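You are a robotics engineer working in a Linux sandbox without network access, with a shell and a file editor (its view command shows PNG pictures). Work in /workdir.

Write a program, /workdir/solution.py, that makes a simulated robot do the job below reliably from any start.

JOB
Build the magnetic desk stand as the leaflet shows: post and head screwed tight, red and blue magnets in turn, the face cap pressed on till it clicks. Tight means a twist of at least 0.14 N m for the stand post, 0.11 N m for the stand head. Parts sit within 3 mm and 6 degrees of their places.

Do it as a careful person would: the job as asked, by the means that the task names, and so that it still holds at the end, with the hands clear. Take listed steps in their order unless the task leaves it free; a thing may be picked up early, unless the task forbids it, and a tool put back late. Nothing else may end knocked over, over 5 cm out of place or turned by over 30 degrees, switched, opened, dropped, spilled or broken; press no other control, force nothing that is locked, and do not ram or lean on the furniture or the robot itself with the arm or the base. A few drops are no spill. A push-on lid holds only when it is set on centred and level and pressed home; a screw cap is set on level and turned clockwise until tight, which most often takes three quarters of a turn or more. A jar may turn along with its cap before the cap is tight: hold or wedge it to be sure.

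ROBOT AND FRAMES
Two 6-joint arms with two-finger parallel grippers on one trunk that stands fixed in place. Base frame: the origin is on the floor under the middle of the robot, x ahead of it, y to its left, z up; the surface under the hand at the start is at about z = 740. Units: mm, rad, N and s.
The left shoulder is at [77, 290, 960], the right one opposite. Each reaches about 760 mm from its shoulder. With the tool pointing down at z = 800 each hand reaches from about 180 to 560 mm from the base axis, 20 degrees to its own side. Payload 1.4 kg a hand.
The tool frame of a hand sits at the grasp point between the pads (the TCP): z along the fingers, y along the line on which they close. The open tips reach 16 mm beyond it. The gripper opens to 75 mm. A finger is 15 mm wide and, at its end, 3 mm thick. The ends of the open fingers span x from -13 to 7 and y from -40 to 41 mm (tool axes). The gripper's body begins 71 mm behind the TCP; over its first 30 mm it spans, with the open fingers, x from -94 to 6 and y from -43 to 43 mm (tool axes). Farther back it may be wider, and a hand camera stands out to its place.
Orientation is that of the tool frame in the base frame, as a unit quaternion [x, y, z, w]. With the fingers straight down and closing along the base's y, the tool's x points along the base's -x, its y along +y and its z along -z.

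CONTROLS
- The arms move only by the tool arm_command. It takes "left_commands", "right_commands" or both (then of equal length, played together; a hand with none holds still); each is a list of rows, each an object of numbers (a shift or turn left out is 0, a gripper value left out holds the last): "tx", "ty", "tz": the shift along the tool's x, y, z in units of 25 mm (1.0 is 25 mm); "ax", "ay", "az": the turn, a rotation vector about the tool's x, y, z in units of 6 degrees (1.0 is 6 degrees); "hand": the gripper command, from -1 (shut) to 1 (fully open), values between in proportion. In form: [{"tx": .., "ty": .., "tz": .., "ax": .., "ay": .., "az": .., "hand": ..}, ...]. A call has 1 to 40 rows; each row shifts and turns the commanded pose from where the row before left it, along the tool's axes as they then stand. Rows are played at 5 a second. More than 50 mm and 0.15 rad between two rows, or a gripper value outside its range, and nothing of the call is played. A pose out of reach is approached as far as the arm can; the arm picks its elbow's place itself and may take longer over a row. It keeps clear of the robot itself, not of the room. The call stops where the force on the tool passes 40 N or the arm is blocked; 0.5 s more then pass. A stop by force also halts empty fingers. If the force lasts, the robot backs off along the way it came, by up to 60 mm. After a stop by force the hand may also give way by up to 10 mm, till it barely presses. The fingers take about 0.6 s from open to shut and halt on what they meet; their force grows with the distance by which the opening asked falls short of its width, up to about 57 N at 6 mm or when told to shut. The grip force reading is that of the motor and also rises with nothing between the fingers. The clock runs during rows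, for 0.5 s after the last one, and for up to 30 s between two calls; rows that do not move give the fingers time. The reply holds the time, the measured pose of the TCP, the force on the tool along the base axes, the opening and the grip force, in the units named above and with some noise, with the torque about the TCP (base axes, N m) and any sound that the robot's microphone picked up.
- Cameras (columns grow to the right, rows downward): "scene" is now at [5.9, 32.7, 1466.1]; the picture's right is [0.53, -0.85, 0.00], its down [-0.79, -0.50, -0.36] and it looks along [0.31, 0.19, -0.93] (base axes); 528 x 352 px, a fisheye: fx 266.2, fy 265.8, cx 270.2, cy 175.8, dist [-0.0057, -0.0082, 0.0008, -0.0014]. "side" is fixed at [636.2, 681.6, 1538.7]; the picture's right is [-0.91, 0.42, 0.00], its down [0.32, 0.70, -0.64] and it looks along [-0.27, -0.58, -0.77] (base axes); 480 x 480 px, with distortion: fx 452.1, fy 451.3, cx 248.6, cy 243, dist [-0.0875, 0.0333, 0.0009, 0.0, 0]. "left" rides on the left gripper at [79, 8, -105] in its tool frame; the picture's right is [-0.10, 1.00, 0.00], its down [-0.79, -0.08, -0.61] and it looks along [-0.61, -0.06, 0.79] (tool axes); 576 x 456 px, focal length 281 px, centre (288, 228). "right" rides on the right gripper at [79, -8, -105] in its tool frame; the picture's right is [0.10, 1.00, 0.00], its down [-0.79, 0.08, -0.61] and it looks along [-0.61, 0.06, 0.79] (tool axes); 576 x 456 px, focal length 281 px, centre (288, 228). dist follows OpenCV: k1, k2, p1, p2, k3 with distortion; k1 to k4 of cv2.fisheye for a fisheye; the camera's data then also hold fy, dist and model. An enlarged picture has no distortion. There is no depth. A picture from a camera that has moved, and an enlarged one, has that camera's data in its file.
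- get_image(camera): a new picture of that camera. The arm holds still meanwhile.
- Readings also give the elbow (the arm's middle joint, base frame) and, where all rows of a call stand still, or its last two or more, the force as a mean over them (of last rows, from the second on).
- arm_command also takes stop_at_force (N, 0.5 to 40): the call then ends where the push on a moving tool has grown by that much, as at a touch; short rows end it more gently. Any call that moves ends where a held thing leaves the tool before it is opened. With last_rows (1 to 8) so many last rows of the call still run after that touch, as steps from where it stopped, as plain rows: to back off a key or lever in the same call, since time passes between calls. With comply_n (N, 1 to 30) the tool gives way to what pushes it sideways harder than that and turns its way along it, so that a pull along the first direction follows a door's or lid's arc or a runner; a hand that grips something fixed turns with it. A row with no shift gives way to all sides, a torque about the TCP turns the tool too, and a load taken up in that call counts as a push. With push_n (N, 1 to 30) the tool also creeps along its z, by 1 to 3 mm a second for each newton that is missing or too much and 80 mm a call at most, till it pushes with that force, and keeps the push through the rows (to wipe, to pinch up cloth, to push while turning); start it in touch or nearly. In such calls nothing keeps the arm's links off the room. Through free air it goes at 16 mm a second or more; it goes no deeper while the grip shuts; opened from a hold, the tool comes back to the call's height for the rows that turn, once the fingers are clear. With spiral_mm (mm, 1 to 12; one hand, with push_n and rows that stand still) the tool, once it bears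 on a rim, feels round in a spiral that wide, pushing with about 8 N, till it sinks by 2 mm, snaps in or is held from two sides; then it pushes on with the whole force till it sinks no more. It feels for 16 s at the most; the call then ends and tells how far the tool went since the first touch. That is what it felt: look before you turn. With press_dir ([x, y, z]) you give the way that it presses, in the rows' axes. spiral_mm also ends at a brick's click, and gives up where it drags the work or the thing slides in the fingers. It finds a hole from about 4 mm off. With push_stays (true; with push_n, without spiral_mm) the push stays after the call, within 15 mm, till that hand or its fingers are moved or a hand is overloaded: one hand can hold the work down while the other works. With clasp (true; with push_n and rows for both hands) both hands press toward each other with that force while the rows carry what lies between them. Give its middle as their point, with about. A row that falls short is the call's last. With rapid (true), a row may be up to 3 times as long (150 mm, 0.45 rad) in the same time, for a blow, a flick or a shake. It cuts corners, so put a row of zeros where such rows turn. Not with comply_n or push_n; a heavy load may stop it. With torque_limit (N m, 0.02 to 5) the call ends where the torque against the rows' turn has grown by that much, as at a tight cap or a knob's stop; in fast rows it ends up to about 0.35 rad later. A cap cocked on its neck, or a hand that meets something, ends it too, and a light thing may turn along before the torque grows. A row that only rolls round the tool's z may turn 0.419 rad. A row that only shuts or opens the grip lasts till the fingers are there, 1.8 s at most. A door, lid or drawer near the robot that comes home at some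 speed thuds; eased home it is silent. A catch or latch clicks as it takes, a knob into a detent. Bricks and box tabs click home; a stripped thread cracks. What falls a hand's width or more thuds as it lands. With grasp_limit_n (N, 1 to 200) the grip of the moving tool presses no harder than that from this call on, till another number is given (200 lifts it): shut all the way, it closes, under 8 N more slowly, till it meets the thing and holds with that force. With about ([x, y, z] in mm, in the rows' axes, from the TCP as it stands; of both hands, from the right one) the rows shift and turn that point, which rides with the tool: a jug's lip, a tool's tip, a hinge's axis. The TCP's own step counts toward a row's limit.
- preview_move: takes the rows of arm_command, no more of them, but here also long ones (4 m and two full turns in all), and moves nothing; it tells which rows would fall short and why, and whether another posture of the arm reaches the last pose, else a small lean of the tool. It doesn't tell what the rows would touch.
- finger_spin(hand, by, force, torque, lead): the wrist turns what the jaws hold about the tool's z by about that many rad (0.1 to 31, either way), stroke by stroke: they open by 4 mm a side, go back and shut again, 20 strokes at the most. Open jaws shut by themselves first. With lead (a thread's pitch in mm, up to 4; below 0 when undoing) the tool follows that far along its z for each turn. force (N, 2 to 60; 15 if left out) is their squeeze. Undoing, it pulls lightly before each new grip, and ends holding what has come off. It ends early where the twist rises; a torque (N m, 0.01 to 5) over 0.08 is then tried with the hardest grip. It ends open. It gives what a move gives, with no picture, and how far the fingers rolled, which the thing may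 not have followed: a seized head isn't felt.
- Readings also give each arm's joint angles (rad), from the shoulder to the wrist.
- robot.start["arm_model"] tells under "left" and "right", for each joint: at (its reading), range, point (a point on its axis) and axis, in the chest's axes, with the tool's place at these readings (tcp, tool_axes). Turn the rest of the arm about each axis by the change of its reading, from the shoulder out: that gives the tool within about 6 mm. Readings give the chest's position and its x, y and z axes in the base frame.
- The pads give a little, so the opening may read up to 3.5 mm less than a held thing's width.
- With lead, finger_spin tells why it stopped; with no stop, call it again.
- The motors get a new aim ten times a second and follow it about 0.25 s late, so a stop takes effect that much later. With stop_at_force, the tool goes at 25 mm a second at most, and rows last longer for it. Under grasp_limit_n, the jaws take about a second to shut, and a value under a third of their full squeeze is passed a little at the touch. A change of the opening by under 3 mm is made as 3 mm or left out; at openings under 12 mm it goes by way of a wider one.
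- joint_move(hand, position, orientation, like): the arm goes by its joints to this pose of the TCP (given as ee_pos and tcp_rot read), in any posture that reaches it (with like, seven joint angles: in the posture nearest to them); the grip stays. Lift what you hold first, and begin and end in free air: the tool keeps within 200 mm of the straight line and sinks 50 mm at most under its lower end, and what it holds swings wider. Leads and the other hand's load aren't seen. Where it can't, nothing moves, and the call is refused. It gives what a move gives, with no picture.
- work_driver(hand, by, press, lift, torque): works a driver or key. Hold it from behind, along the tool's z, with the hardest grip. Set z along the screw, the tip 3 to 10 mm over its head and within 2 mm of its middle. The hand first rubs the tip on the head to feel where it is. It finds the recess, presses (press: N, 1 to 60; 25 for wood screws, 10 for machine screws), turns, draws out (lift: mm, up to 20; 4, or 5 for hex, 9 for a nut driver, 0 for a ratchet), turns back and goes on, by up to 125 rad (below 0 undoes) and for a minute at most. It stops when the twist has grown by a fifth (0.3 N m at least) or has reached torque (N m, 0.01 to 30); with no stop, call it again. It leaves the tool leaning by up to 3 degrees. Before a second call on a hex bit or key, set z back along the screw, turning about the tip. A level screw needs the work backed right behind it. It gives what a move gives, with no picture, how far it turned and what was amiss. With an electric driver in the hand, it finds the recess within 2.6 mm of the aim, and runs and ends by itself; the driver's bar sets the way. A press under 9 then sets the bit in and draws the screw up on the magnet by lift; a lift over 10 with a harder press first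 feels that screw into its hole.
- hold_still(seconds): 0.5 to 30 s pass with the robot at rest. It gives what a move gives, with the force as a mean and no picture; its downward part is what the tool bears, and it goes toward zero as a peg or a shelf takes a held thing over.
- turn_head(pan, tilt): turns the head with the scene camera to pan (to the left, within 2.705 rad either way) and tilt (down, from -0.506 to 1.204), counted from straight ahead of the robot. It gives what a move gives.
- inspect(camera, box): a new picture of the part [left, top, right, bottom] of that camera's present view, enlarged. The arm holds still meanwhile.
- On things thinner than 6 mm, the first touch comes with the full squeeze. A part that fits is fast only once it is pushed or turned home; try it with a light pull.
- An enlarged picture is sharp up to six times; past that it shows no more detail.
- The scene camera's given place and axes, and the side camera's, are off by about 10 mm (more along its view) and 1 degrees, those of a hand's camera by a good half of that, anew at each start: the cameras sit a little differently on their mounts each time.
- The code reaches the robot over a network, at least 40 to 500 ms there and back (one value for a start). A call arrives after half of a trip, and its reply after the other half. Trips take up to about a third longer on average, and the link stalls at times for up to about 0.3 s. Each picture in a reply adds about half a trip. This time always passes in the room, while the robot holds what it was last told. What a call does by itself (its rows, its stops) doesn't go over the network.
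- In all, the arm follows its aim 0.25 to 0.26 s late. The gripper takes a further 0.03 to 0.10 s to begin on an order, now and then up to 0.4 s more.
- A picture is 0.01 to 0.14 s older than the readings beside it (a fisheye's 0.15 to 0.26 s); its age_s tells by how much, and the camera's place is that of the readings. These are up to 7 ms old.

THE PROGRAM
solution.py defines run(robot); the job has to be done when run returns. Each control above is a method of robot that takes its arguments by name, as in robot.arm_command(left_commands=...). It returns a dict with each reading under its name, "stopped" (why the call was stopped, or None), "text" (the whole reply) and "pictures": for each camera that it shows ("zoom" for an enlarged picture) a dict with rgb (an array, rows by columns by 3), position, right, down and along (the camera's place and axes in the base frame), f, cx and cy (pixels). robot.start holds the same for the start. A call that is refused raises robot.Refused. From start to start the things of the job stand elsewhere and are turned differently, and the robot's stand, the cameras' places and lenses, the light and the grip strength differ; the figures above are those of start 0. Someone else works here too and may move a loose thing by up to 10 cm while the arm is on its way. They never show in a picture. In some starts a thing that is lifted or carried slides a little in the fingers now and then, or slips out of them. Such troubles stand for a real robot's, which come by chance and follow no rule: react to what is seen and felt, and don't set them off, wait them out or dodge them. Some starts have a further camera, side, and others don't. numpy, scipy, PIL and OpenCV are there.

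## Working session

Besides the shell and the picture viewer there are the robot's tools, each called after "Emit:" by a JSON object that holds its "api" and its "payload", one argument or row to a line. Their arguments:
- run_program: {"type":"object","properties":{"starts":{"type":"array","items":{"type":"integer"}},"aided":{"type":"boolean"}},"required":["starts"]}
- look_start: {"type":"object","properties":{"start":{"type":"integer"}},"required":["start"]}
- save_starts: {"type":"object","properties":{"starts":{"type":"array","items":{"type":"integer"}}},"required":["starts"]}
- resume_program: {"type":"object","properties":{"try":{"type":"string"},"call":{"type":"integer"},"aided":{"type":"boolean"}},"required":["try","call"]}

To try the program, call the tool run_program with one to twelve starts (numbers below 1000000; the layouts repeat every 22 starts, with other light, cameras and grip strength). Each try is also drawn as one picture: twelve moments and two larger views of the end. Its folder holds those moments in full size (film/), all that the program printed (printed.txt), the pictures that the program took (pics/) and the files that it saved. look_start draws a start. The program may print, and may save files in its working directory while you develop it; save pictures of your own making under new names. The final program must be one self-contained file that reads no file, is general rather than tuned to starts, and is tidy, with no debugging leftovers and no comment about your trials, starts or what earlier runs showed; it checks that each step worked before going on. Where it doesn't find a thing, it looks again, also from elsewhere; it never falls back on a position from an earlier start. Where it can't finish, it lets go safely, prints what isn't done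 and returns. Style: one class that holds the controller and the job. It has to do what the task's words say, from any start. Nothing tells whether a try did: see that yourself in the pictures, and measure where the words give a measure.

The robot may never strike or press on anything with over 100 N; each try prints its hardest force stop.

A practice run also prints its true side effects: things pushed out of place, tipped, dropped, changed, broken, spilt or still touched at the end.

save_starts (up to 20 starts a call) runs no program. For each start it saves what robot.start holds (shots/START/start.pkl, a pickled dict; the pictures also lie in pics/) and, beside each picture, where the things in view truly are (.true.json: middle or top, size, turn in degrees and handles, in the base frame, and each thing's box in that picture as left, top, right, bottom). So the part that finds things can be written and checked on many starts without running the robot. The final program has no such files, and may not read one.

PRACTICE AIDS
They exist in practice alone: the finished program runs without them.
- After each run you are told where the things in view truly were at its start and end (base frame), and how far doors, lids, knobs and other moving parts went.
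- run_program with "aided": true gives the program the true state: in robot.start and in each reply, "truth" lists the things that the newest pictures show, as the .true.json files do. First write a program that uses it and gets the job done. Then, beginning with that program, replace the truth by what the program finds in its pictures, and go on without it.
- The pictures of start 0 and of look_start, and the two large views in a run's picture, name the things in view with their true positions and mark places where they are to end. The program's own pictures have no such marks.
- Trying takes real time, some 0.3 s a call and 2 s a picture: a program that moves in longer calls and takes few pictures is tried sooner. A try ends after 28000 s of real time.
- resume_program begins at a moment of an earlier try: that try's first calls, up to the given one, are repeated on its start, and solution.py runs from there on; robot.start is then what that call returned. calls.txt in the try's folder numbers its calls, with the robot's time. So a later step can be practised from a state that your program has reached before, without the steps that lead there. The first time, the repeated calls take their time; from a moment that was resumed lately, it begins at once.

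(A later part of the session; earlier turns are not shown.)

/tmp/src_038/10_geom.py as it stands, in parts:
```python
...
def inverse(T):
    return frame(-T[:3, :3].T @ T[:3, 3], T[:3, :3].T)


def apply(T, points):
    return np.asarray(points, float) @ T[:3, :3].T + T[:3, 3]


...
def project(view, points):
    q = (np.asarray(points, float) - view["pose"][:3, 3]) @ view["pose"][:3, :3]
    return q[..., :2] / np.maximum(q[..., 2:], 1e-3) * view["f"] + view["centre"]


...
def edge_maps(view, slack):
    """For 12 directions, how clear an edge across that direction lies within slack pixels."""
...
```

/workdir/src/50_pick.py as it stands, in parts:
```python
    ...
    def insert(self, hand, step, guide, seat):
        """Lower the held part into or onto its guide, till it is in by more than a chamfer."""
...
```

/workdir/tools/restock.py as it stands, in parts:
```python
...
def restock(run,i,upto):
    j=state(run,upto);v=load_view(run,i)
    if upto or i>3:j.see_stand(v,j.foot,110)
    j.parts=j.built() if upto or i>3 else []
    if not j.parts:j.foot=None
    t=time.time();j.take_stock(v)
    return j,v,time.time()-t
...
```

```bash
cd /workdir && cat src/60_screw.py src/70_job.py src/90_run.py; cat tools/restock.py
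```

```text
    # ------------------------------------------------------------ screwing and pressing

    def moment_about(self, hand, point):
        lever = (self.tool(hand)[:3, 3] - point) / 1000
        return self.now[hand + "_moment"] + np.cross(lever, self.now[hand + "_wrist_force"])

    def swing(self, hand, T, axis, start, end, push=0.0):
        """Lead the tool about an upright axis from one angle to another, both counted from T, pushing down.

        While it pushes it braces, as far as it can: a grip gives way about the line on which it closes."""
        turns = np.linspace(start, end, int(abs(end - start) / (0.07 if push else 0.12)) + 2)
        path = np.array([self.solve(hand, turned(T, rot_z(turn), axis)) for turn in turns])
        ways = np.clip(np.gradient(path, axis=0) / (abs(turns[1] - turns[0]) + 1e-9) / 0.02, -1, 1)
        aims = []
        for a, way, turn in zip(path, ways, turns):
            facing = rot_z(turn) @ np.cross(T[:3, 1], UP)
            brace = facing * (facing @ self.brace if push else 0)
            aims.append(self.lead(hand, a, way) + self.pressing(hand, a, axis, -push * UP, brace))
        self.play(hand, aims, rest=1)

    def plan_strokes(self, hand, part, height):
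        """How good a hand is for working on top of the stand, its pitch, and the yaws between which it can turn."""
        kind, place = part["kind"], frame(part["pose"][:3, 3])
        solids = self.obstacles(self.built())
        middle = heading(place[:3, 3] - arm_base(hand))
        ways = []
        for degrees in range(15, 56, 5):
            def easy(yaw):
                T = place @ grip_pose(kind, yaw, degrees * DEG, height)
                a = self.solve(hand, T)
                return (self.within_reach(hand, a, 0.2) and a[2] > 0.9 and
                        clearance(moved_balls(T, arm_balls(hand, a, 75)), solids) > 15)

            first, last = (len(list(itertools.takewhile(easy, middle + side * np.arange(0, 51, 5) * DEG))) - 1
                           for side in (1, -1))
            worth = first + last - degrees / 2 + (hand in self.out) - 100 * (first + last < 8)
            ways.append((worth, hand, degrees * DEG, middle + 5 * DEG * first, middle - 5 * DEG * last))
        return max(ways)

    def see_screw(self, hand, part, guide):
        """Measure where a part that is being screwed stands; returns that, and how high it is on its guide."""
        points = np.r_[part_points(part["kind"], part["pose"]), part_points(guide["kind"], guide["pose"])]
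        view = self.look(hand, points[np.abs(points[:, 2] - part["pose"][2, 3]) < 60], 8)
        below = self.see_stand(view, guide, 14, part)
        expected = below @ inverse(guide["pose"]) @ part["pose"]
        poses = [expected @ frame(R=rot_z(a * DEG)) for a in range(0, 60 if part["kind"] == "head" else 1, 10)]
        seen, _, share = max((fit_shape(self.screened(view, part), SHAPES[part["kind"]], T,
                                        (T, spread(0.7, 0.7, 1.5, 0.5, 0.5, 10)), (9, 6, 4, 3, 2)) for T in poses),
                             key=lambda fit: fit[2])
        if share < 0.35:
            raise Trouble("the %s is not seen on the %s" % (part["kind"], guide["kind"]))
        height = offset(below, seen)[2]
        part["pose"] = frame(guide["pose"][:3, 3] + height * UP, rot_z(heading(seen[:3, 0])))
        return seen, height - SCREWS[part["kind"]].home

    def stroke(self, hand, part, T, axis, span, step, push, enough):
        """Turn the gripped part clockwise in steps, by span or till the last two twists read are enough.

        The hand presses down so that the loose foot does not turn along, and braces against what would tip it onto
        its rim. Returns the turn and the twists."""
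        axis = np.r_[axis[:2], T[2, 3] - 10]
        twists, turn, inside = [], 0.0, apply(inverse(T), axis)
        while turn < span - 1e-6 and not (len(twists) > 1 and np.mean(twists[-2:]) > enough):
            start, turn = turn, min(turn + step, span)
            self.swing(hand, T, axis, -start, -turn, push)
            moment, facing = self.moment_about(hand, (*axis[:2], MAT)), np.cross(self.tool(hand)[:3, 1], UP)
            self.brace = limited(self.brace + 0.5 * facing * (facing @ moment), 1.0)
            twists += [moment[2]] * (2 if moment[2] > enough + 0.1 else 1)
            if np.linalg.norm((apply(self.tool(hand), inside) - axis)[:2]) > 5 + 0.3 * push:
                break       # the stand has begun to roll away
        part["pose"] = part["pose"] @ frame(R=rot_z(-turn))
        self.play(hand, [self.slack(hand)], rest=1)
        return turn, twists

    def tighten(self, step):
        """Run a part down its thread in long strokes, then pull it tight in short ones that cannot tip the stand."""
        kind, (part,), (guide,), screw = step.kind, self.built(step.kind), self.built(step.guide), SCREWS[step.kind]
        worth, hand, pitch, first, last = max(self.plan_strokes(hand, part, screw.height) for hand in SIDE)
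        if worth < -50:
            raise Trouble("no hand can turn the %s" % kind)

        def grip(pose, yaw):
            return frame(pose[:3, 3]) @ grip_pose(kind, yaw, pitch, screw.height)

        width, middle = min(GRIPS[kind].width + 24, 75), (first + last) / 2
        over = part_balls(kind)[:, 2].max() - screw.height + 15
        self.travel(hand, self.above(hand, grip(part["pose"], middle), TIPS, over), width)
        seen, left = self.see_screw(hand, part, guide)
        self.glide(hand, grip(seen, middle), TIPS)
        yaw, idle, snug, margin, self.brace = middle, [0.06] * 3, False, 0.09, np.zeros(3)
        for _ in range(int(6 * 2 * math.pi / (first - last)) + 10):
            start = middle + 15 * DEG if snug else first
            self.swing(hand, grip(seen, start), seen[:3, 3], yaw - start, 0)
            seen, left = self.see_screw(hand, part, guide)
            self.trim(hand, grip(seen, start), TIPS, 1.2, 3)
            self.set_jaws(hand, 0)
            if not -4.5 < self.opening(hand) - GRIPS[kind].width < 1.5:
                raise Trouble("the fingers did not close on the %s" % kind)
            friction = np.median(idle)      # the twist read while the thread runs free is the arm's own
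            if snug:
                way = 36 * DEG, 3 * DEG, 22, friction + screw.twist + margin
            else:
                way = first - last, (first - last) / 3 if left > 1.0 else 12 * DEG, 15, friction + 0.06
            turn, twists = self.stroke(hand, part, grip(seen, start), seen[:3, 3], *way)
            yaw = start - turn
            self.set_jaws(hand, width)
            reached = np.mean(twists[-2:])
            if snug and reached > way[-1]:
                break
            if snug and reached > friction + screw.twist:
                margin = max(margin - 0.02, 0.035)
            idle += [] if snug else twists
            snug = left < -0.1 or left < 2 and reached > friction + 0.05
        else:
            raise Trouble("the %s does not come tight" % kind)
        _, left = self.see_screw(hand, part, guide)
        self.glide(hand, shifted(self.tool(hand), over * UP), TIPS)
        if left > 2:
            raise Trouble("the %s has jammed on its thread" % kind)
        part["pose"][2, 3], part["fast"] = guide["pose"][2, 3] + screw.home, True

    def press(self, step):
        """Press the cap home with the shut fingertips, harder and harder till it clicks."""
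        (part,), (guide,) = self.built(step.kind), self.built(step.guide)
        _, hand, pitch, first, last = max(self.plan_strokes(hand, part, CAP_TOP) for hand in SIDE)
        grip = grip_pose(step.kind, (first + last) / 2, pitch, CAP_TOP)
        self.travel(hand, self.above(hand, frame(part["pose"][:3, 3]) @ grip, TIPS, 25), 0)
        view = self.look(hand, part_points(step.kind, part["pose"]), 25)
        T = frame(self.see_stand(view, guide, 7)[:3, 3] + step.height * UP) @ grip
        self.glide(hand, shifted(T, 8 * UP), TIPS)
        self.trim(hand, T, TIPS, 0.8)
        self.sink(hand, self.height_over(hand, T, TIPS) + 2)
        a = self.angles(hand)
        for push in (7, 12, 17, 22, 26, 30):
            if not self.clicked:
                self.play(hand, [self.lead(hand, a, SHOULDER) + self.pressing(hand, a, apply(T, TIPS), -push * UP)], rest=3)
        self.play(hand, [self.slack(hand)], rest=1)
        self.glide(hand, shifted(T, 30 * UP), TIPS)
        part["built"] = part["fast"] = self.clicked
        if not self.clicked:
            raise Trouble("the cap does not click")

    # ------------------------------------------------------------ the job

    def release(self):
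        """After a mishap: put down what is still held and lift the hands clear."""
        for hand in sorted(self.out):
            if self.held and self.opening(hand) > GRIPS[self.held["kind"]].width - 5:
                self.put_aside(hand)
            elif self.held:
                self.parts = [p for p in self.parts if p is not self.held]
                self.held = None
            else:
                self.play(hand, [self.slack(hand)], rest=1)
                self.set_jaws(hand, min(self.opening(hand) + 12, 75))
            self.glide(hand, shifted(self.tool(hand), 40 * UP), TIPS)

    def put_aside(self, hand):
        part, kind = self.held, self.held["kind"]
        self.glide(hand, shifted(self.tool(hand), 45 * UP), TIPS)
        solids = self.obstacles()
        spots = self.free_spots(hand, span_of(kind) + 8)[::7][:6]
        poses = [frame(spot, rot_z(yaw * DEG)) for spot in spots for yaw in range(0, 360, 15)]
        goal = min(poses, key=lambda T: self.awkwardness(hand, T @ inverse(part["grasp"]), GRIPS[kind].width + 12, solids))
        self.set_down(hand, goal, goal)

    def persist(self, action, *details):
        """Do something, and try it again after a mishap."""
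        self.mishaps, self.misses = [], []
        for attempt in range(8):
            try:
                if attempt:
                    self.release()
                    self.survey()
                return action(*details)
            except (Trouble, self.robot.Refused) as trouble:
                last = trouble
                self.mishaps += [self.tool(hand) for hand in self.out]
        raise Trouble(str(last))

    def make_room(self):
        """Move those magnets aside that a hand could not take later without brushing the stand."""
        for part in self.loose("red") + self.loose("blue"):
            if self.on_stand(part["pose"], ELBOW_ROOM):
                self.relay(self.plan_relay(part, shifted(self.foot["pose"], 148 * UP)))

    def check_magnets(self):
        """Make sure that all magnets still sit in their pockets before the cap hides them."""
        (head,) = self.built("head")
        if not any(self.on_stand(cap["pose"]) for cap in self.loose("cap")):
            hand = self.hover(head["pose"][:3, 3] + 25 * UP)
            for part in self.built("red") + self.built("blue"):
                part["built"] = False
                self.confirm(hand, part, head, part["seat"])
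                part["built"] = True

    def steps_left(self):
        done = [p["kind"] for p in self.built() if p["kind"] not in (*SCREWS, "cap") or p.get("fast")]
        return [step for i, step in enumerate(STEPS) if STEPS[:i + 1].count(step) > done.count(step.kind)]

    def advance(self):
        """Do the next step of the leaflet, or what is left of it."""
        step = self.steps_left()[0]
        if len(self.built(step.kind)) < STOCK[step.kind]:
            if step.kind == "post" and not self.mishaps:
                self.make_room()
            if step.kind == "cap":
                self.check_magnets()
            self.place(step)
        if step.kind in SCREWS:
            self.tighten(step)
        if step.kind == "cap":
            self.press(step)

    def withdraw(self):
        for hand in sorted(self.out):
            self.park(hand)

    def run(self):
        try:
            self.persist(self.survey)
            for hand in ("right", "left"):
                self.persist(self.calibrate, hand)
            self.place_platform()
            for _ in range(2 * len(STEPS)):
                if self.steps_left():
                    self.persist(self.advance)
        except Trouble as trouble:
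            print("Stopped because %s." % trouble)
        left = [step.kind for step in self.steps_left()]
        print("Not done: %s." % ", ".join(left) if left else "The desk stand is built.")
        for action in (self.release, self.withdraw) if left else (self.withdraw,):
            try:
                action()
            except (Trouble, self.robot.Refused) as trouble:
                print("The hands are not clear: %s." % trouble)


def run(robot):
    DeskStandJob(robot).run()
import sys,re;sys.path.insert(0,'/workdir/tools')
from st import *
def restock(run,i,upto):
    j=state(run,upto);v=load_view(run,i)
    if upto or i>3:j.see_stand(v,j.foot,110)
    j.parts=j.built() if upto or i>3 else []
    if not j.parts:j.foot=None
    t=time.time();j.take_stock(v)
    return j,v,time.time()-t
if __name__=='__main__':
    for a in sys.argv[2:]:
        run,i,u=a.split(':');j,v,t=restock(run,int(i),int(u))
        print(a,' '.join('%s%s%s'%(p['kind'],tuple(int(x) for x in middle_of(p['kind'],p['pose'])[:2]),'t%d'%(tilt_of(p['pose'])/DEG) if tilt_of(p['pose'])>.1 else '') for p in j.loose() if re.match(sys.argv[1],p['kind'])),len(j.loose()),'%.0fs'%t,flush=True)
```

```bash
cd /workdir && cat src/30_ctrl.py
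```

```text
class DeskStandJob:
    def __init__(self, robot):
        self.robot = robot
        self.now = robot.start
        self.aim = {hand: self.angles(hand) for hand in SIDE}
        self.rounding = {hand: np.eye(4) for hand in SIDE}      # what rounding the rows has added to the aim
        self.lag = {hand: DEAD_BAND.copy() for hand in SIDE}
        self.doubt = {hand: AIM_DOUBT.copy() for hand in SIDE}
        self.kick = {hand: np.array([KICK, KICK]) for hand in SIDE}
        self.errors = {hand: np.zeros(len(ARM_SPREAD)) for hand in SIDE}
        self.sightings = {hand: [] for hand in SIDE}
        self.lens = {hand: inverse(self.read_pose(hand)) @ self.given_pose(robot.start["pictures"][hand])
                     for hand in SIDE}
        self.optics = {name: (p["f"], np.array(p["rgb"].shape[1::-1], float)) for name, p in robot.start["pictures"].items()}
        self.out = set(SIDE)        # the hands that are not parked
        self.held = None            # the part in a hand; its "grasp" is its pose in the tool frame
        self.parts = []             # each with its "kind", its "pose" and whether it is "built" in
        self.foot = None
        self.pallet = None
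        self.leaflet = None
        self.bench = []             # the solids of the table, the pallet and the leaflet
        self.mishaps = []           # the tool's poses at which something went wrong
        self.misses = []            # the parts that were not where they seemed to be
        self.brace = np.zeros(3)    # the moment with which a hand keeps the stand flat while it screws
        self.clicked = False

    # ------------------------------------------------------------ readings

    def read_pose(self, hand):
        return frame(self.now[hand + "_ee_pos"], Rotation.from_quat(self.now[hand + "_tcp_rot"]).as_matrix())

    @staticmethod
    def given_pose(picture):
        u, _, v = np.linalg.svd(np.array([picture["right"], picture["down"], picture["along"]], float).T)
        return frame(picture["position"], u @ v)

    def angles(self, hand):
        """The joint angles, made finer with the tool's pose, since all readings are rounded."""
        q, s = self.now[hand + "_joint angles"], SIDE[hand]
        a = np.array([-s * q[0], q[1], q[3], q[4], s * (q[5] - math.pi / 2), -s * q[6]])
        T, read = forward(hand, a), self.read_pose(hand)
        weight = np.r_[[1 / 0.08] * 3, [1 / 0.001] * 3]
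        J = jacobian(hand, a) * weight[:, None]
        miss = np.r_[read[:3, 3] - T[:3, 3], rot_log(read[:3, :3] @ T[:3, :3].T)] * weight
        return a + np.linalg.solve(J.T @ J + np.eye(6) / 0.0006 ** 2, J.T @ miss)

    def tool(self, hand, a=None):
        return true_pose(hand, self.angles(hand) if a is None else a, self.errors[hand])

    def opening(self, hand):
        return self.now[hand + "_gripper_width"]

    # ------------------------------------------------------------ joint angles for a pose

    def solve(self, hand, T):
        """The angles to be read when the tool truly stands at T. They may lie beyond the joints' ranges."""
        x = self.errors[hand]
        bare = T @ inverse(nudged(np.eye(4), x[14:20]))
        a = backward(hand, turned(shifted(bare, -x[:3]), rot_exp((-x[3], -x[4], 0)), arm_base(hand)))
        return a - x[5:11] - sag(a - x[5:11], x)

    @staticmethod
    def within_reach(hand, a, margin, width=75):
        """Whether the arm can take these angles, and rise a little from there with its elbow still."""
        return (np.all(a > JOINT_LOW + margin) and np.all(a < JOINT_HIGH - margin) and
                all(body_room(hand, a + rise * np.array([0, -1, 0, 0.6, 0, 0]), width) > 0 for rise in (0, 0.2)))

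    def above(self, hand, T, point, height):
        """Angles that hold a point of the tool above where T has it, with the elbow already as at T."""
        a = np.clip(self.solve(hand, T), JOINT_LOW, JOINT_HIGH)
        return self.solve_with(hand, shifted(T, height * UP), point, ELBOW_STILL, a)

    def solve_with(self, hand, T, point, free, a=None, slide=False):
        """Angles near a that put a point of the tool where T has it, and the rest near T, by the free joints.

        With slide, the shoulder is to do the last part of the way later."""
        a = self.angles(hand) if a is None else a.copy()
        start = a.copy()
        moving = free | (SHOULDER & slide)
        weight = np.r_[10, 10, 10, 150, 150, 150]
        for _ in range(4):
            now = self.tool(hand, a)
            here = apply(now, point)
            miss = np.r_[apply(T, point) - here, rot_log(T[:3, :3] @ now[:3, :3].T)]
            J = jacobian(hand, a + self.errors[hand][5:11], here)[:, moving]
            a[moving] += np.linalg.lstsq(J * weight[:, None], miss * weight, rcond=None)[0]
        return np.clip(np.where(free, a, start), JOINT_LOW, JOINT_HIGH)

    # ------------------------------------------------------------ moving

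    def play(self, hand, aims, width=None, rest=0, **options):
        """Lead the motors through a list of joint aims, one row each unless a step is too long."""
        rows, last = [], self.aim[hand]
        for aim in aims:
            for n in itertools.count(1):
                poses = [forward(hand, last + (aim - last) * k / n) for k in range(n + 1)]
                steps = np.array([offset(A, B) for A, B in zip(poses, poses[1:])])
                if np.linalg.norm(steps[:, :3], axis=1).max() < 45 and np.linalg.norm(steps[:, 3:], axis=1).max() < 0.14:
                    break
            for A, B in zip(poses, poses[1:]):
                row = (offset(A @ self.rounding[hand], B) / ROW_GRAIN).round() * ROW_GRAIN
                self.rounding[hand] = nudged(np.eye(4), offset(B, nudged(A @ self.rounding[hand], row)))
                rows.append(dict(zip(("tx", "ty", "tz", "ax", "ay", "az"), map(float, row / ROW_UNITS))))
            last = aim
        rows += [{"tx": 0.0} for _ in range(rest)]
        if width is not None:
            rows[0]["hand"] = float(np.clip(width / 37.55 - 1, -1, 1))
        self.aim[hand] = last
        for first in range(0, len(rows), 40):
            self.now = self.robot.arm_command(**{hand + "_commands": rows[first:first + 40]}, **options)
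            self.clicked |= any(sound in self.now["text"].partition("heard:")[2] for sound in ("snap", "click"))
            if self.now["stopped"] or "out of reach" in self.now["text"]:
                for each in SIDE if self.now["stopped"] else [hand]:        # a stop resets the aims of both arms
                    self.aim[each], self.rounding[each] = self.angles(each), np.eye(4)
                    self.doubt[each] = AIM_DOUBT * (4 if each == hand else 1)
                raise Trouble("the arm did not get there: " + (self.now["stopped"] or "out of reach"))

    def steer(self, hand, goal, free=ALL_JOINTS, pace=30.0, width=None, touching=False):
        """Take the free joints to goal. Friction keeps each behind its aim, so aim ahead by that lag."""
        start = self.angles(hand)
        step = np.where(free & (np.abs(goal - start) > 0.2 * DEAD_BAND), goal - start, 0)
        rows = math.ceil(max(np.abs(step * (450, 450, 400, 300, 250, 250)).max() / pace, 1))
        path, still = np.linspace(start, start + step, rows + 1), self.slack(hand)
        self.play(hand, [np.where(step == 0, still, self.lead(hand, a, np.sign(step))) for a in path], width, rest=3)
        moved = self.angles(hand) - start
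        if not touching and np.abs(moved).max() > 2 * DEG:
            self.note_lag(hand, np.sign(step) * (moved * np.sign(step) > 2 * DEG))

    def lead(self, hand, a, way):
        """The aim at which the joints, moving that way, come to angles a."""
        return a + way * self.lag[hand] * burden(a) - DROOP

    def note_lag(self, hand, way):
        """The motors' aim cannot be read. Correct it and the joints' lags by where a free move has ended."""
        a, moved, doubt = self.angles(hand), way != 0, self.doubt[hand] + AIM_DOUBT / 2000
        miss = (self.lead(hand, a, way) - self.aim[hand]) * moved
        if np.abs(miss[4:]).max() > 1.5 * DEG:      # the robot has bent the way to keep clear of itself
            doubt[:6, :6] += 9 * AIM_DOUBT[:6, :6]
        rates = np.linalg.inv(jacobian(hand, self.aim[hand], np.array([400.0, 0, 850])))
        H = np.c_[rates, -np.diag(way * burden(a))][moved]
        expected = H @ doubt @ H.T + np.diag(SCATTER[moved] ** 2)
        limit = 2 * np.sqrt(np.diag(expected))
        gain = doubt @ H.T @ np.linalg.inv(expected)
        change = gain @ np.clip(miss[moved], -limit, limit)
        self.aim[hand] = self.aim[hand] + rates @ change[:6]
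        self.lag[hand] += change[6:]
        self.doubt[hand] = doubt - gain @ H @ doubt

    def slack(self, hand):
        """The aims at which the joints stay where they are and push nothing."""
        return np.r_[self.aim[hand][0], (self.angles(hand) - DROOP)[1:]]

    def trim(self, hand, T, point, within=0.3, rise=None):
        """Line a point of the tool up with T by short pulses, which move a sticking joint less than a steady pull.

        The height is set to within rise mm; without rise the point is put on the shoulder's arc through its goal."""
        free = WRIST_JOINTS | (SHOULDER & (rise is not None))
        enough = np.array([1, (rise or 1) / 450, 1, within / 240, within / 170, 0.6 * DEG])
        for _ in range(12):
            start = self.angles(hand)
            step = self.solve_with(hand, T, point, free) - start
            if abs(step[1]) < enough[1]:
                step = self.solve_with(hand, shifted(T, self.height_over(hand, T, point) * UP * free[1]), point,
                                       WRIST_JOINTS, slide=True) - start
            way = np.sign(step) * (np.abs(step) > enough)
            if not way.any():
                return
            want = np.minimum(np.abs(step), np.where(SHOULDER, 0.5, 1) * DEG)
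            rest, side = self.slack(hand), ((way > 0).astype(int), np.arange(6))
            self.play(hand, [rest + way * burden(start) * (self.kick[hand][side] + want / KICK_GAIN), rest], rest=2)
            moved = self.angles(hand) - start
            short = np.abs(way) * want - way * moved
            self.kick[hand][side] = np.clip(self.kick[hand][side] + 0.45 * short / KICK_GAIN, 0.4 * KICK, 2 * KICK)
            crept = LIFTING_JOINTS & (way == 0) & (np.abs(moved) > 0.2 * DEG)
            if crept.any():         # a joint that was to stay has moved, so its aim is not where it was thought
                self.doubt[hand] += AIM_DOUBT / 20
                self.note_lag(hand, np.sign(moved) * crept)
        if np.abs(step[:5]).max() > 1.1 * DEG:
            self.doubt[hand] += 4 * AIM_DOUBT
            raise Trouble("the hand cannot be lined up")

    def height_over(self, hand, T, point):
        return (apply(self.tool(hand), point) - apply(T, point))[2]

    def glide(self, hand, T, point, pace=8.0, touching=False):
        """A short move up or down with the elbow kept still."""
        self.steer(hand, self.solve_with(hand, T, point, ELBOW_STILL), ELBOW_STILL, pace, touching=touching)

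    def sink(self, hand, depth):
        """Lower the tool by the shoulder alone, so that the other joints stay as they were trimmed."""
        a = self.angles(hand)
        self.steer(hand, a - SHOULDER * depth / jacobian(hand, a)[2, 1], SHOULDER, 3, touching=True)

    @staticmethod
    def pressing(hand, a, point, force, moment=0 * UP):
        """The extra aim with which the joints push a point with a force (N) and turn it with a moment (N m)."""
        return np.r_[force / 1000, moment] @ jacobian(hand, a, point) / STIFFNESS

    def wiggle(self, hand, T, point, depth):
        """Lean lightly on a held part and shove it to and fro over T, harder and harder, till it has sunk by depth."""
        start = self.tool(hand)
        here = apply(start, point)
        for force in np.arange(1.5, 4.4, 0.4):
            a = self.solve_with(hand, shifted(T, (self.height_over(hand, T, point) - 4) * UP), point, ELBOW_STILL)
            shoves = [rot_z(heading(apply(T, point) - here) + turn * DEG) @ (force, 0, 0) for turn in (0, 180, 60, 240, 120, 300)]
            pushes = np.repeat([0 * UP, *shoves, 0 * UP], 2, 0) - 2.5 * UP
            self.play(hand, [self.lead(hand, a, SHOULDER) + self.pressing(hand, a, here, push) for push in pushes], rest=1)
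            if self.height_over(hand, start, point) < -depth:
                return

    def set_jaws(self, hand, width, squeeze=200):
        self.play(hand, [self.slack(hand)], width, rest=6 if width == 0 else 3, grasp_limit_n=squeeze)

    # ------------------------------------------------------------ room to move

    def obstacles(self, but=()):
        solids = list(self.bench)
        for part in self.parts:
            if part is not self.held and not any(part is p for p in but):
                solids += placed(SHAPES[part["kind"]]["solids"], part["pose"])
        return solids

    def travel(self, hand, goal, width=None):
        """Go to far joint angles, over whatever is in the way and no higher."""
        for other in self.out - {hand}:
            self.park(other)
        self.out.add(hand)
        load = moved_balls(self.held["grasp"], part_balls(self.held["kind"])) if self.held else np.zeros((0, 4))
        solids, start, widest = self.obstacles(), self.angles(hand), max(width or 0, self.opening(hand))

        def room(a):
            balls = moved_balls(self.tool(hand, a), np.r_[arm_balls(hand, a, widest), load])
            return min(clearance(balls, solids), body_room(hand, a, widest) + 10)

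        def plumb(a, z):
            T = self.tool(hand, a)
            return np.clip(self.solve(hand, shifted(T, (z - T[2, 3]) * UP)), JOINT_LOW + 0.06, JOINT_HIGH - 0.06)

        def swung(a, z):
            for _ in range(60):
                lack = z - self.tool(hand, a)[2, 3]
                if lack < 2:
                    break
                joint = 1 if body_room(hand, a, widest) > 30 and a[1] > -0.4 or a[2] < 1.2 else 2
                a = np.clip(a + min(lack / 400, 0.04) * (np.eye(6)[3] - np.eye(6)[joint]), JOINT_LOW, JOINT_HIGH - 0.06)
            return a

        def shortfall(a, b, least):
            return max(least - min(room(c) for c in np.linspace(a, b, int(np.abs(b - a).max() / 0.025) + 2)), 0)

        def climb(a, z):
            return min(((shortfall(a, b, min(room(a) - 2, 12)), b) for b in (swung(a, z), plumb(a, z))), key=lambda c: c[0])

        ways, level = [], max(self.tool(hand, a)[2, 3] for a in (start, goal))
        for z in level + np.arange(0, 300, 15):
            (leaving, up), (arriving, over) = climb(start, z), climb(goal, z)
            crossing = shortfall(up, over, 15)
            ways.append((leaving + crossing + arriving, up, over))
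            if not crossing:
                break
        _, up, over = min(ways, key=lambda way: way[0])
        for a, b, pace in ((start, up, 25), (up, over, 25 if self.held else 40), (over, goal, 20)):
            if np.abs(b - a).max() > 0.3 * DEG:
                self.steer(hand, b, pace=pace, width=width if b is not up else None)

    def park(self, hand):
        others, self.out = self.out - {hand}, {hand}
        self.travel(hand, backward(hand, frame((208, 476 * SIDE[hand], 980), tool_axes(SIDE[hand] * 50 * DEG, 0))))
        self.out = others

    # ------------------------------------------------------------ cameras

    def zoom(self, camera, box):
        return self.robot.inspect(camera=camera, box=[int(round(b)) for b in box])["pictures"]["zoom"]

    def look(self, hand, points, margin):
        """An enlarged view of some points, with margin mm around them, through the hand's camera."""
        f, size = self.optics[hand]
        camera = {"pose": self.tool(hand) @ self.lens[hand], "f": f, "centre": size / 2}
        px = project(camera, points)
        pad = margin * f / np.linalg.norm(np.mean(points, 0) - camera["pose"][:3, 3])
        low, high = np.clip(px.min(0) - pad, 0, size), np.clip(px.max(0) + pad, 0, size)
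        half = size / 2 * np.clip(((high - low) / size).max(), 1 / 6, 1)
        middle = np.clip((low + high) / 2, half, size - half)
        view = make_view(self.zoom(hand, np.r_[middle - half, middle + half]), self.tool(hand) @ self.lens[hand])
        view["hand"], view["angles"] = hand, self.angles(hand)
        return view

    def screened(self, view, *but):
        """The view, knowing what hides what: the fingers and all parts but those named."""
        view["screens"] = []
        if "hand" in view:
            tool = self.tool(view["hand"])
            view["screens"] += placed(finger_solids(self.opening(view["hand"])), tool)
        for part in self.parts:
            if not any(part is p for p in but):
                pose = tool @ part["grasp"] if part is self.held else part["pose"]
                view["screens"] += placed(SHAPES[part["kind"]]["solids"], pose)
        return view

    def view_for(self, kind, view):
        """The rims of the pallet and the table could pass for a lying post, so blinds before the eye hide them."""
        eye = view["pose"][:3, 3]
        blinds = [hull(eye + 0.05 * (apply(self.pallet, rim) - eye)) for rim in RIMS if kind == "post"]
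        return {**view, "screens": view["screens"] + blinds} if blinds else view

    # ------------------------------------------------------------ calibration

    def learn(self, view, seen, info, known, doubt):
        """Correct the arm's errors with a part that was seen at one pose and is known to be at another."""
        hand = view["hand"]
        weight = loosened(info, np.linalg.inv(spread(*doubt)))
        in_tool = inverse(self.tool(hand, view["angles"])) @ seen
        self.sightings[hand].append((view["angles"], in_tool, known, np.linalg.cholesky(weight).T))

        def misses(y):
            out = [W @ offset(known, true_pose(hand, a, y * ARM_SPREAD) @ rel) for a, rel, known, W in self.sightings[hand]]
            return np.concatenate([m / (1 + m @ m / 20) ** 0.25 for m in out] + [y])

        self.errors[hand] = ARM_SPREAD * least_squares(misses, self.errors[hand] / ARM_SPREAD, method="lm", ftol=1e-3).x
        view["pose"] = self.tool(hand) @ self.lens[hand]
        return self.tool(hand) @ in_tool

    def stance(self, hand, point, distance, swing, pitch):
        """Angles at which the hand's camera looks at a point from that far, or None."""
        yaw = heading(point - arm_base(hand)) + swing
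        for more in np.arange(0, 30, 5) * DEG:
            camera = frame(R=tool_axes(yaw, pitch + more)) @ self.lens[hand]
            T = frame(point - camera[:3, 3] - distance * camera[:3, 2], tool_axes(yaw, pitch + more))
            for _ in range(12):
                balls = moved_balls(T, arm_balls(hand, self.solve(hand, T), 60))
                if clearance(balls, self.obstacles()) > (25 if self.sightings[hand] else 50):
                    break
                T = shifted(T, 10 * UP)
            if self.within_reach(hand, self.solve(hand, T), 0.15):
                return self.solve(hand, T)
        return None

    def free_spots(self, hand, radius):
        """Places on the mat with the room around each, those handy for the hand first."""
        spots = apply(self.pallet, lattice((PALLET[0] - radius - 8, PALLET[1] - radius - 8, 0), 20))
        apart = [np.linalg.norm((spots[:, None] - part_points(p["kind"], p["pose"]))[..., :2], axis=2).min(1)
                 for p in self.parts if p is not self.held]
        apart.append(np.hypot(*(spots - self.foot["pose"][:3, 3])[:, :2].T) - 50)
        apart += [np.hypot(*(spots - apply(self.pallet, peg))[:, :2].T) - 5 for peg in PEGS]
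        room = np.min(apart, 0) - radius
        reach = np.hypot(*(spots - arm_base(hand))[:, :2].T)
        order = np.argsort(np.abs(reach - 400) / 10 - np.minimum(room, 45))
        return [spots[i] for i in order if room[i] > 15]

    def find_fingers(self, hand):
        """Find where the camera sits on its gripper, from the fingertips seen against the mat."""
        for spot in self.free_spots(hand, 40)[::5][:5]:
            a = self.stance(hand, spot, 230, 0, 0)
            if a is None:
                continue
            self.travel(hand, a, width=56)
            self.set_jaws(hand, 56)
            tool, shape = self.tool(hand), finger_shape(self.opening(hand))
            view = self.look(hand, apply(tool, np.vstack(shape["lines"])), 12)
            T, _, share = find_shape(view, shape, [tool], 16, spread(6, 6, 6, 0.6, 0.6, 0.6), deep=12)
            if share > 0.8:
                self.lens[hand] = inverse(T) @ view["pose"]
                return
        raise Trouble("the %s camera does not show its fingertips" % hand)

    def calibrate(self, hand):
        """Learn how the arm's true pose differs from its readings, by looking at the foot from several sides."""
        self.sightings[hand], self.errors[hand], stood = [], 0 * ARM_SPREAD, self.foot["pose"][:3, 3]
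        self.find_fingers(hand)
        self.sight_foot(hand)
        self.survey()
        if np.linalg.norm(self.foot["pose"][:3, 3] - stood) > 4:
            raise Trouble("the foot has been moved")

    def place_platform(self):
        """The head's camera may have put all things some way off. The arms tell where the robot is among them."""
        T = frame((260, 0, 780), tool_axes(0, 0))
        ahead = np.mean([(self.tool(hand, backward(hand, T)) - T)[0, 3] for hand in SIDE])
        self.bench += placed([PLATFORM], frame((ahead, 0, 0)))

    def sight_foot(self, hand):
        foot, known = self.foot, self.foot["pose"]
        points = part_points("foot", known)
        for distance, swing, pitch, doubt in ((270, 0, 5, 60), (220, 0, 15, 15), (210, 35, 25, 15), (210, -35, 25, 15),
                                              (330, 15, -5, 10), (180, 0, 32, 8), (190, -10, 0, 8), (200, -75, 10, 10), (200, 75, 10, 10)):
            a = self.stance(hand, known[:3, 3] + 15 * UP, distance, swing * DEG, pitch * DEG)
            if a is None:
                continue
            self.travel(hand, a, width=75)
            doubt = doubt if self.sightings[hand] else 60
            view = self.screened(self.look(hand, points, doubt), foot)
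            seen, info, share = find_shape(view, SHAPES["foot"], [known], doubt, spread(doubt, doubt, doubt, 5, 5, 5),
                                           deep=doubt / 3)
            if share > 0.4:
                self.learn(view, seen, info, known, SIGHTING)
        if len(self.sightings[hand]) < 4:
            raise Trouble("the %s camera does not show the foot" % hand)
```

```bash
cd /workdir && cat src/10_geom.py; cat tools/st.py; cat /tmp/f.py
```

```text
# ---------------------------------------------------------------- geometry

def unit(v):
    v = np.asarray(v, float)
    return v / (np.linalg.norm(v, axis=-1, keepdims=True) + 1e-12)


def limited(v, most):
    return unit(v) * min(np.linalg.norm(v), most)


def rot_x(a):
    c, s = math.cos(a), math.sin(a)
    return np.array([[1, 0, 0], [0, c, -s], [0, s, c]])


def rot_y(a):
    c, s = math.cos(a), math.sin(a)
    return np.array([[c, 0, s], [0, 1, 0], [-s, 0, c]])


def rot_z(a):
    c, s = math.cos(a), math.sin(a)
    return np.array([[c, -s, 0], [s, c, 0], [0, 0, 1]])


def rot_exp(w):
    return cv2.Rodrigues(np.asarray(w, float).reshape(3, 1))[0]


def rot_log(R):
    axis = np.array([R[2, 1] - R[1, 2], R[0, 2] - R[2, 0], R[1, 0] - R[0, 1]]) / 2
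    sine = math.sqrt(axis @ axis)
    cosine = (R[0, 0] + R[1, 1] + R[2, 2] - 1) / 2
    if cosine < -0.99:
        return Rotation.from_matrix(R).as_rotvec()
    return axis * (math.atan2(sine, cosine) / sine if sine > 1e-12 else 1.0)


def rot_between(a, b):
    """The shortest turn that takes direction a to direction b."""
    a, b = unit(a), unit(b)
    axis = np.cross(a, b)
    return rot_exp(unit(axis) * math.atan2(np.linalg.norm(axis), a @ b))


def frame(p=(0, 0, 0), R=None):
    T = np.eye(4)
    T[:3, 3] = p
    if R is not None:
        T[:3, :3] = R
    return T


def inverse(T):
    return frame(-T[:3, :3].T @ T[:3, 3], T[:3, :3].T)


def apply(T, points):
    return np.asarray(points, float) @ T[:3, :3].T + T[:3, 3]


def nudged(T, xi):
    """T shifted by xi[:3] and turned by xi[3:], both along its own axes."""
    return T @ frame(xi[:3], rot_exp(xi[3:]))


def offset(A, B):
    """The xi with nudged(A, xi) == B."""
    D = inverse(A) @ B
    return np.r_[D[:3, 3], rot_log(D[:3, :3])]


def shifted(T, d):
    return frame(T[:3, 3] + d, T[:3, :3])


def turned(T, R, about):
    return frame(about + R @ (T[:3, 3] - about), R @ T[:3, :3])


def heading(v):
    return math.atan2(v[1], v[0])


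def wrap(a, period=2 * math.pi):
    return (a + period / 2) % period - period / 2


def tilt_of(T):
    return math.acos(min(1.0, max(-1.0, T[2, 2])))


# ---------------------------------------------------------------- shapes and their edges

def prism(r, z0, z1, x=0.0, y=0.0):
    """An upright cylinder as half-spaces n.p <= d."""
    a = np.arange(24) * math.pi / 12
    n = np.c_[np.cos(a), np.sin(a), 0 * a]
    return np.r_[np.c_[n, 0.985 * r - 0.1 + n @ (x, y, 0)], [[0, 0, 1, z1 - 0.1], [0, 0, -1, -z0 - 0.1]]]


def hull(points):
    planes = np.unique(ConvexHull(points).equations.round(6), axis=0)
    return planes * (1, 1, 1, -1)


def corners(lo, hi):
    return np.array(list(itertools.product(*zip(lo, hi))), float)


def rectangle(a, b, z, x=0.0):
    c = [(x - a, -b, z), (x + a, -b, z), (x + a, b, z), (x - a, b, z)]
    return [(c[i], c[(i + 1) % 4]) for i in range(4)]


def placed(solids, T):
    out = []
    for s in solids:
        n = s[:, :3] @ T[:3, :3].T
        out.append(np.c_[n, s[:, 3] + n @ T[:3, 3]])
    return out


def joined(pieces):
    """One shape of several, each given with its pose."""
    return dict(pieces=pieces, exact=True, solids=[s for piece, T in pieces for s in placed(piece["solids"], T)])


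def hidden(points, eye, solids):
    """Which points have one of the convex solids between them and the eye."""
    out = np.zeros(len(points), bool)
    for s in solids:
        room = s[:, 3] - points @ s[:, :3].T
        rate = (eye - points) @ s[:, :3].T
        t = room / np.where(np.abs(rate) < 1e-9, 1e-9, rate)
        enter = np.maximum(np.where(rate < 0, t, -np.inf).max(1), 0)
        leave = np.minimum(np.where(rate >= 0, t, np.inf).min(1), 1)
        out |= leave > enter
    return out


def outline(shape, eye, step):
    """Points and tangents of a shape's edges as seen from eye (all in the shape's axes)."""
    points, tangents = [], []
    for piece, T in shape.get("pieces", ()):
        own_points, own_tangents = outline(piece, apply(inverse(T), eye), step)
        points.append(apply(T, own_points))
        tangents.append(own_tangents @ T[:3, :3].T)
    for x, y, z, r, half in shape.get("circles", ()):
        n = int(np.clip(2 * math.pi * r / step, 16, 120))
        a = heading(eye) + (np.arange(n) + 0.5) * 2 * math.pi / n
        a = a[half * (np.cos(a - heading(eye)) - r / math.hypot(eye[0], eye[1], 1)) >= 0]
        points.append(np.c_[x + r * np.cos(a), y + r * np.sin(a), z + 0 * a])
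        tangents.append(np.c_[-np.sin(a), np.cos(a), 0 * a])
    lines = list(shape.get("lines", ()))
    for r, z0, z1 in shape.get("walls", ()):
        far = math.hypot(eye[0], eye[1])
        if far > 1.2 * r:
            for side in (-1, 1):
                a = heading(eye) + side * math.acos(r / far)
                lines.append(((r * math.cos(a), r * math.sin(a), z0), (r * math.cos(a), r * math.sin(a), z1)))
    for a, b in lines:
        a, b = np.array(a, float), np.array(b, float)
        n = int(np.clip(np.linalg.norm(b - a) / step, 2, 40))
        points.append(a + np.outer((np.arange(n) + 0.5) / n, b - a))
        tangents.append(np.tile(unit(b - a), (n, 1)))
    return np.vstack(points), np.vstack(tangents)


def project(view, points):
    q = (np.asarray(points, float) - view["pose"][:3, 3]) @ view["pose"][:3, :3]
    return q[..., :2] / np.maximum(q[..., 2:], 1e-3) * view["f"] + view["centre"]


def sight(view, pixels):
    """Unit rays through pixels, in the base frame."""
    d = (np.asarray(pixels, float) - view["centre"]) / view["f"]
    return unit(np.concatenate([d, np.ones(d.shape[:-1] + (1,))], -1) @ view["pose"][:3, :3].T)


def on_level(view, pixels, z):
    eye, d = view["pose"][:3, 3], sight(view, pixels)
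    return eye + d * ((z - eye[2]) / np.minimum(d[..., 2:], -1e-3))


def make_view(picture, pose):
    lab = cv2.cvtColor(picture["rgb"].astype(np.float32) / 255, cv2.COLOR_RGB2Lab)
    lab = cv2.GaussianBlur(lab, (0, 0), 0.9)
    grain = float(np.median(np.linalg.norm(lab[:, 2:] - lab[:, :-2], axis=2))) / 2
    return {"rgb": picture["rgb"], "lab": lab, "grain": max(grain, 0.12), "pose": pose, "f": picture["f"],
            "centre": np.array([picture["cx"], picture["cy"]]) - 0.5, "screens": []}


def seen_edges(view, shape, T, spacing=5.0):
    """The edge points of a shape at pose T that the view should show, with their normals in the picture."""
    eye = view["pose"][:3, 3]
    own_eye = apply(inverse(T), eye)
    points, tangents = outline(shape, own_eye, spacing * np.linalg.norm(own_eye) / view["f"])
    world = apply(T, points)
    px = project(view, world)
    along = project(view, apply(T, points + 0.1 * tangents)) - px
    height, width = view["lab"].shape[:2]
    keep = (px > 4).all(1) & (px < (width - 5, height - 5)).all(1)
    keep &= ~hidden(points, own_eye, shape.get("solids", ())) & ~hidden(world, eye, view["screens"])
    along = unit(along[keep])
    return points[keep], px[keep], np.c_[-along[:, 1], along[:, 0]]


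def probe_edges(view, px, normals, reach):
    """For each point, the step along its normal to the likeliest edge, and how clear that edge is (0 to 1)."""
    s = np.arange(-math.ceil(reach) - 2, math.ceil(reach) + 3, dtype=np.float32)
    along = np.c_[normals[:, 1], -normals[:, 0]]
    profile = 0
    for side in (-1.5, 0, 1.5):
        grid = ((px + side * along)[:, None] + normals[:, None] * s[:, None]).astype(np.float32)
        profile = profile + cv2.remap(view["lab"], grid, None, cv2.INTER_LINEAR, borderMode=cv2.BORDER_REPLICATE)
    slope = np.linalg.norm(profile[:, 2:] - profile[:, :-2], axis=2) / 6
    before, mid, after = slope[:, :-2], slope[:, 1:-1], slope[:, 2:]
    peak = (mid >= before) & (mid > after)
    at = s[2:-2] + 0.5 * (before - after) / np.minimum(before - 2 * mid + after, -1e-6) * peak
    clear = peak * mid ** 2 / (mid ** 2 + (4 * view["grain"]) ** 2)
    best = np.argmax(clear * mid ** 0.3 * np.exp(-(at / reach) ** 2), axis=1)
    rows = np.arange(len(px))
    return at[rows, best], clear[rows, best]


def edge_rates(view, T, points, normals):
    """Where a shape's points show, and how far they move along their normals as the shape is nudged."""
    C = inverse(view["pose"]) @ T
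    q = apply(C, points)
    flat = q[:, :2] / q[:, 2:]
    push = np.c_[normals, -(normals * flat).sum(1)] * view["f"] / q[:, 2:] @ C[:3, :3]
    return flat * view["f"] + view["centre"], np.c_[push, np.cross(points, push)]


def fit_shape(view, shape, T, prior, reaches=(10, 6, 4, 2.5, 2)):
    """Pull a shape's edges onto the picture's edges.

    prior is (pose, information) about the shape's own axes. Returns the pose, the information that the picture
    alone gives, and the share of the edges that were found. Rounded edges make a part look a little larger or
    smaller, and so nearer or farther, than it is; the fit allows for that."""
    depth = np.r_[(T[:3, 3] - view["pose"][:3, 3]) @ T[:3, :3], 0, 0, 0] * (0.003 if shape.get("exact") else 0.01)
    loose = loosened(prior[1], np.outer(depth, depth))
    for reach in reaches:
        points, px, normals = seen_edges(view, shape, T)
        if len(points) < 12:
            return T, np.zeros((6, 6)), 0.0
        step, clear = probe_edges(view, px, normals, reach)
        goal = px + normals * step[:, None]
        for _ in range(3):
            px, J = edge_rates(view, T, points, normals)
            miss = ((goal - px) * normals).sum(1)
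            weight = clear / (1 + (miss / (0.3 * reach)) ** 2) ** 2 * EDGE_WEIGHT
            info = J.T @ (J * weight[:, None])
            T = nudged(T, np.linalg.solve(info + loose, J.T @ (weight * miss) + loose @ offset(T, prior[0])))
    share = float(np.sum(clear * np.exp(-(miss / 1.5) ** 2))) / max(len(miss), 24)
    return nudged(T, depth * (depth @ loose @ offset(T, prior[0]))), loosened(info, np.outer(depth, depth)), share


def loosened(info, variance):
    return np.linalg.inv(np.linalg.inv(info + spread(*[300] * 6)) + variance)


def grown(image, radius):
    return cv2.dilate(image, cv2.getStructuringElement(cv2.MORPH_ELLIPSE, (2 * int(radius) + 1,) * 2))


def edge_maps(view, slack):
    """For 12 directions, how clear an edge across that direction lies within slack pixels."""
    if "edges" not in view:
        gx, gy = (cv2.Sobel(view["lab"], cv2.CV_32F, i, 1 - i, scale=1 / 8) for i in (1, 0))
        xx, xy, yy = (gx * gx).sum(2), (gx * gy).sum(2), (gy * gy).sum(2)
        view["edges"] = []
        for a in np.arange(12) * math.pi / 12:
            c, s = math.cos(a), math.sin(a)
            across = np.maximum(c * c * xx + 2 * c * s * xy + s * s * yy, 0)
            power = np.maximum(np.sqrt(across) - 2 * np.sqrt(np.maximum(xx + yy - across, 0)), 0)
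            power = cv2.GaussianBlur(power, (0, 0), 1.0) ** 2
            view["edges"].append(power / (power + (3 * view["grain"]) ** 2))
    if view.get("slack") != slack:
        view["slack"] = slack
        view["maps"] = np.stack([cv2.GaussianBlur(grown(m, slack), (0, 0), 0.5 * slack) for m in view["edges"]])
    return view["maps"]


def best_shifts(view, maps, shape, poses, shifts, apart, count):
    """Try each pose at each shift; returns for each pose the best few (score, pose, shift), apart pixels apart."""
    height, width = maps.shape[1:]
    found = []
    for T in poses:
        points, _, normals = seen_edges(view, shape, T, spacing=9.0)
        if len(points) < 8:
            continue
        pick = np.linspace(0, len(points) - 1, min(len(points), 70)).astype(int)
        bins = np.round(np.arctan2(normals[pick, 1], normals[pick, 0]) * 12 / math.pi).astype(int) % 12
        px = np.round(project(view, apply(T, points[pick]) + shifts[:, None])).astype(int)
        score = maps[bins, px[..., 1].clip(0, height - 1), px[..., 0].clip(0, width - 1)].mean(1)
        middle = px.mean(1)
        for _ in range(count):
            i = int(np.argmax(score))
            found.append((score[i], T, shifts[i]))
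            score[np.linalg.norm(middle - middle[i], axis=1) < apart] = -1
    return found


def scan_shape(view, shape, poses, shifts, slack, count):
    """The best few (pose, shift) of all poses at all shifts."""
    found = best_shifts(view, edge_maps(view, slack), shape, poses, shifts, 3 * slack, count)
    return [(T, shift) for _, T, shift in sorted(found, key=lambda f: -f[0])[:count]]


def find_shape(view, shape, poses, doubt, info, deep=0, slack=None):
    """Search for a shape within doubt mm of some poses, across the line of sight, and fit it with info as prior."""
    to_it = poses[0][:3, 3] - view["pose"][:3, 3]
    pixel = np.linalg.norm(to_it) / view["f"]
    slack = slack or int(np.clip(doubt / pixel / 20, 3, 7))
    shifts = lattice((doubt, doubt, deep), (slack * pixel, slack * pixel, max(deep / 2, 1))) @ rot_between(UP, -to_it).T
    guesses = [(poses[0], np.zeros(3))] + scan_shape(view, shape, poses, shifts, slack, 4)
    reaches = (3 * slack, 2 * slack, min(5, 2 * slack), min(3.5, 2 * slack), 2.5, 2)
    return max((fit_shape(view, shape, shifted(T, shift), (T, info), reaches) for T, shift in guesses),
               key=lambda fit: fit[2] * len(seen_edges(view, shape, fit[0])[0]) ** 0.5)


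def spread(*sigmas):
    """An information matrix from six spreads: three in mm, three in degrees."""
    return np.diag(np.r_[sigmas[:3], np.radians(sigmas[3:])] ** -2.0)


def lattice(half, step):
    """Shifts on a grid of the given half-widths and steps along x, y and z."""
    axes = [np.arange(-int(h / s), int(h / s) + 1) * s for h, s in zip(half, np.broadcast_to(step, 3))]
    return np.stack(np.meshgrid(*axes), -1).reshape(-1, 3)

import sys;sys.path.insert(0,'/workdir/tools')
from plan import *
def state(run,upto=0,tag='cal'):
    """job as saved after calibration, with the first steps built"""
    j=DeskStandJob.__new__(DeskStandJob);j.__dict__.update(pickle.load(open('/workdir/runs/%s/state_%s.pkl'%(run,tag),'rb')))
    j.mishaps=[];j.misses=[];j.bench=[PLATFORM]+j.bench[-5:]
    for step in STEPS[:upto]:
        g,seat=j.seat_for(step);p=min(j.loose(step.kind),key=lambda p:tilt_of(p['pose']))
        p['built']=True;p['seat']=seat;p['pose']=shifted(g['pose']@seat,-5.7*UP*(step.kind in SCREWS))
    return j
def why(j,h,T,w,solids):
    a=j.solve(h,T)
    bad=np.where((a<JOINT_LOW+.12)|(a>JOINT_HIGH-.12))[0]
    if len(bad):return 'j%d'%bad[0]
    if body_room(h,a,w)<=0:return 'B'
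    if not j.within_reach(h,a,.12,w):return 'b'
    c=j.awkwardness(h,T,w,solids)
    return 'X' if c==math.inf else '%d'%c
import sys;sys.path.insert(0,'/workdir/tools')
from restock import *
ims=[]
for run,i,c in (('040_start34',52,(500,156)),('040_start59',73,(356,-47)),('040_start55',62,(404,90))):
    j,v,t=restock(run,i,4)
    w=j.view_for('post',j.screened(v,*j.loose()))
    fits=j.by_edges(w,'post',rests('post')[1],0.87,silhouette(v,j.leaflet))
    print([(middle_of('post',T)[:2].astype(int).tolist(),int(heading(T[:3,2])/DEG),round(s,2)) for T,_,s in fits])
    T,_,s=find_shape(w,SHAPES['post'],[shifted(T,(*c,MAT)) for T in rests('post')[1]],25,spread(6,6,4,6,6,15));print(middle_of('post',T),heading(T[:3,2])/DEG,s)
    im=draw(v,[(SHAPES['post'],T)],4);x,y=(project(v,np.r_[c,762])*4).astype(int);ims.append(im[y-200:y+200,x-300:x+300])
cv2.imwrite('v/m.png',np.hstack(ims)[...,::-1])
```

```bash
cd /workdir && cat > /tmp/f2.py <<'EOF'
import sys;sys.path.insert(0,'/workdir/tools')
from restock import *
ims=[]
for run,i,c in (('040_start34',52,(505,160)),('040_start59',73,(356,-47)),('040_start55',62,(404,90))):
    j,v,t=restock(run,i,4)
    pixel=0.87
    maps=edge_maps(v,2)
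    side=int(70/pixel)
    srt=np.sort([cv2.blur(m,(side,side)) for m in maps[::2]],0)
    x,y=project(v,np.r_[c,762]).astype(int)
    print(run,'busy',srt[:,y,x].round(3),'pallet',apply(inverse(j.pallet),np.r_[c,762]).round())
    im=cv2.resize(v['rgb'][max(y-100,0):y+100,max(x-150,0):x+150],(600,400),interpolation=cv2.INTER_CUBIC);ims.append(im)
cv2.imwrite('v/m.png',np.hstack(ims)[...,::-1])
EOF
python3 /tmp/f2.py
```

```text
040_start34 busy [0.   0.   0.01 0.01 0.42 0.45] pallet [-18. 138.  10.]
040_start59 busy [0.02 0.03 0.03 0.04 0.28 0.55] pallet [-30. -61.  10.]
040_start55 busy [0.02 0.03 0.03 0.04 0.43 0.44] pallet [ 40. 100.  10.]
```

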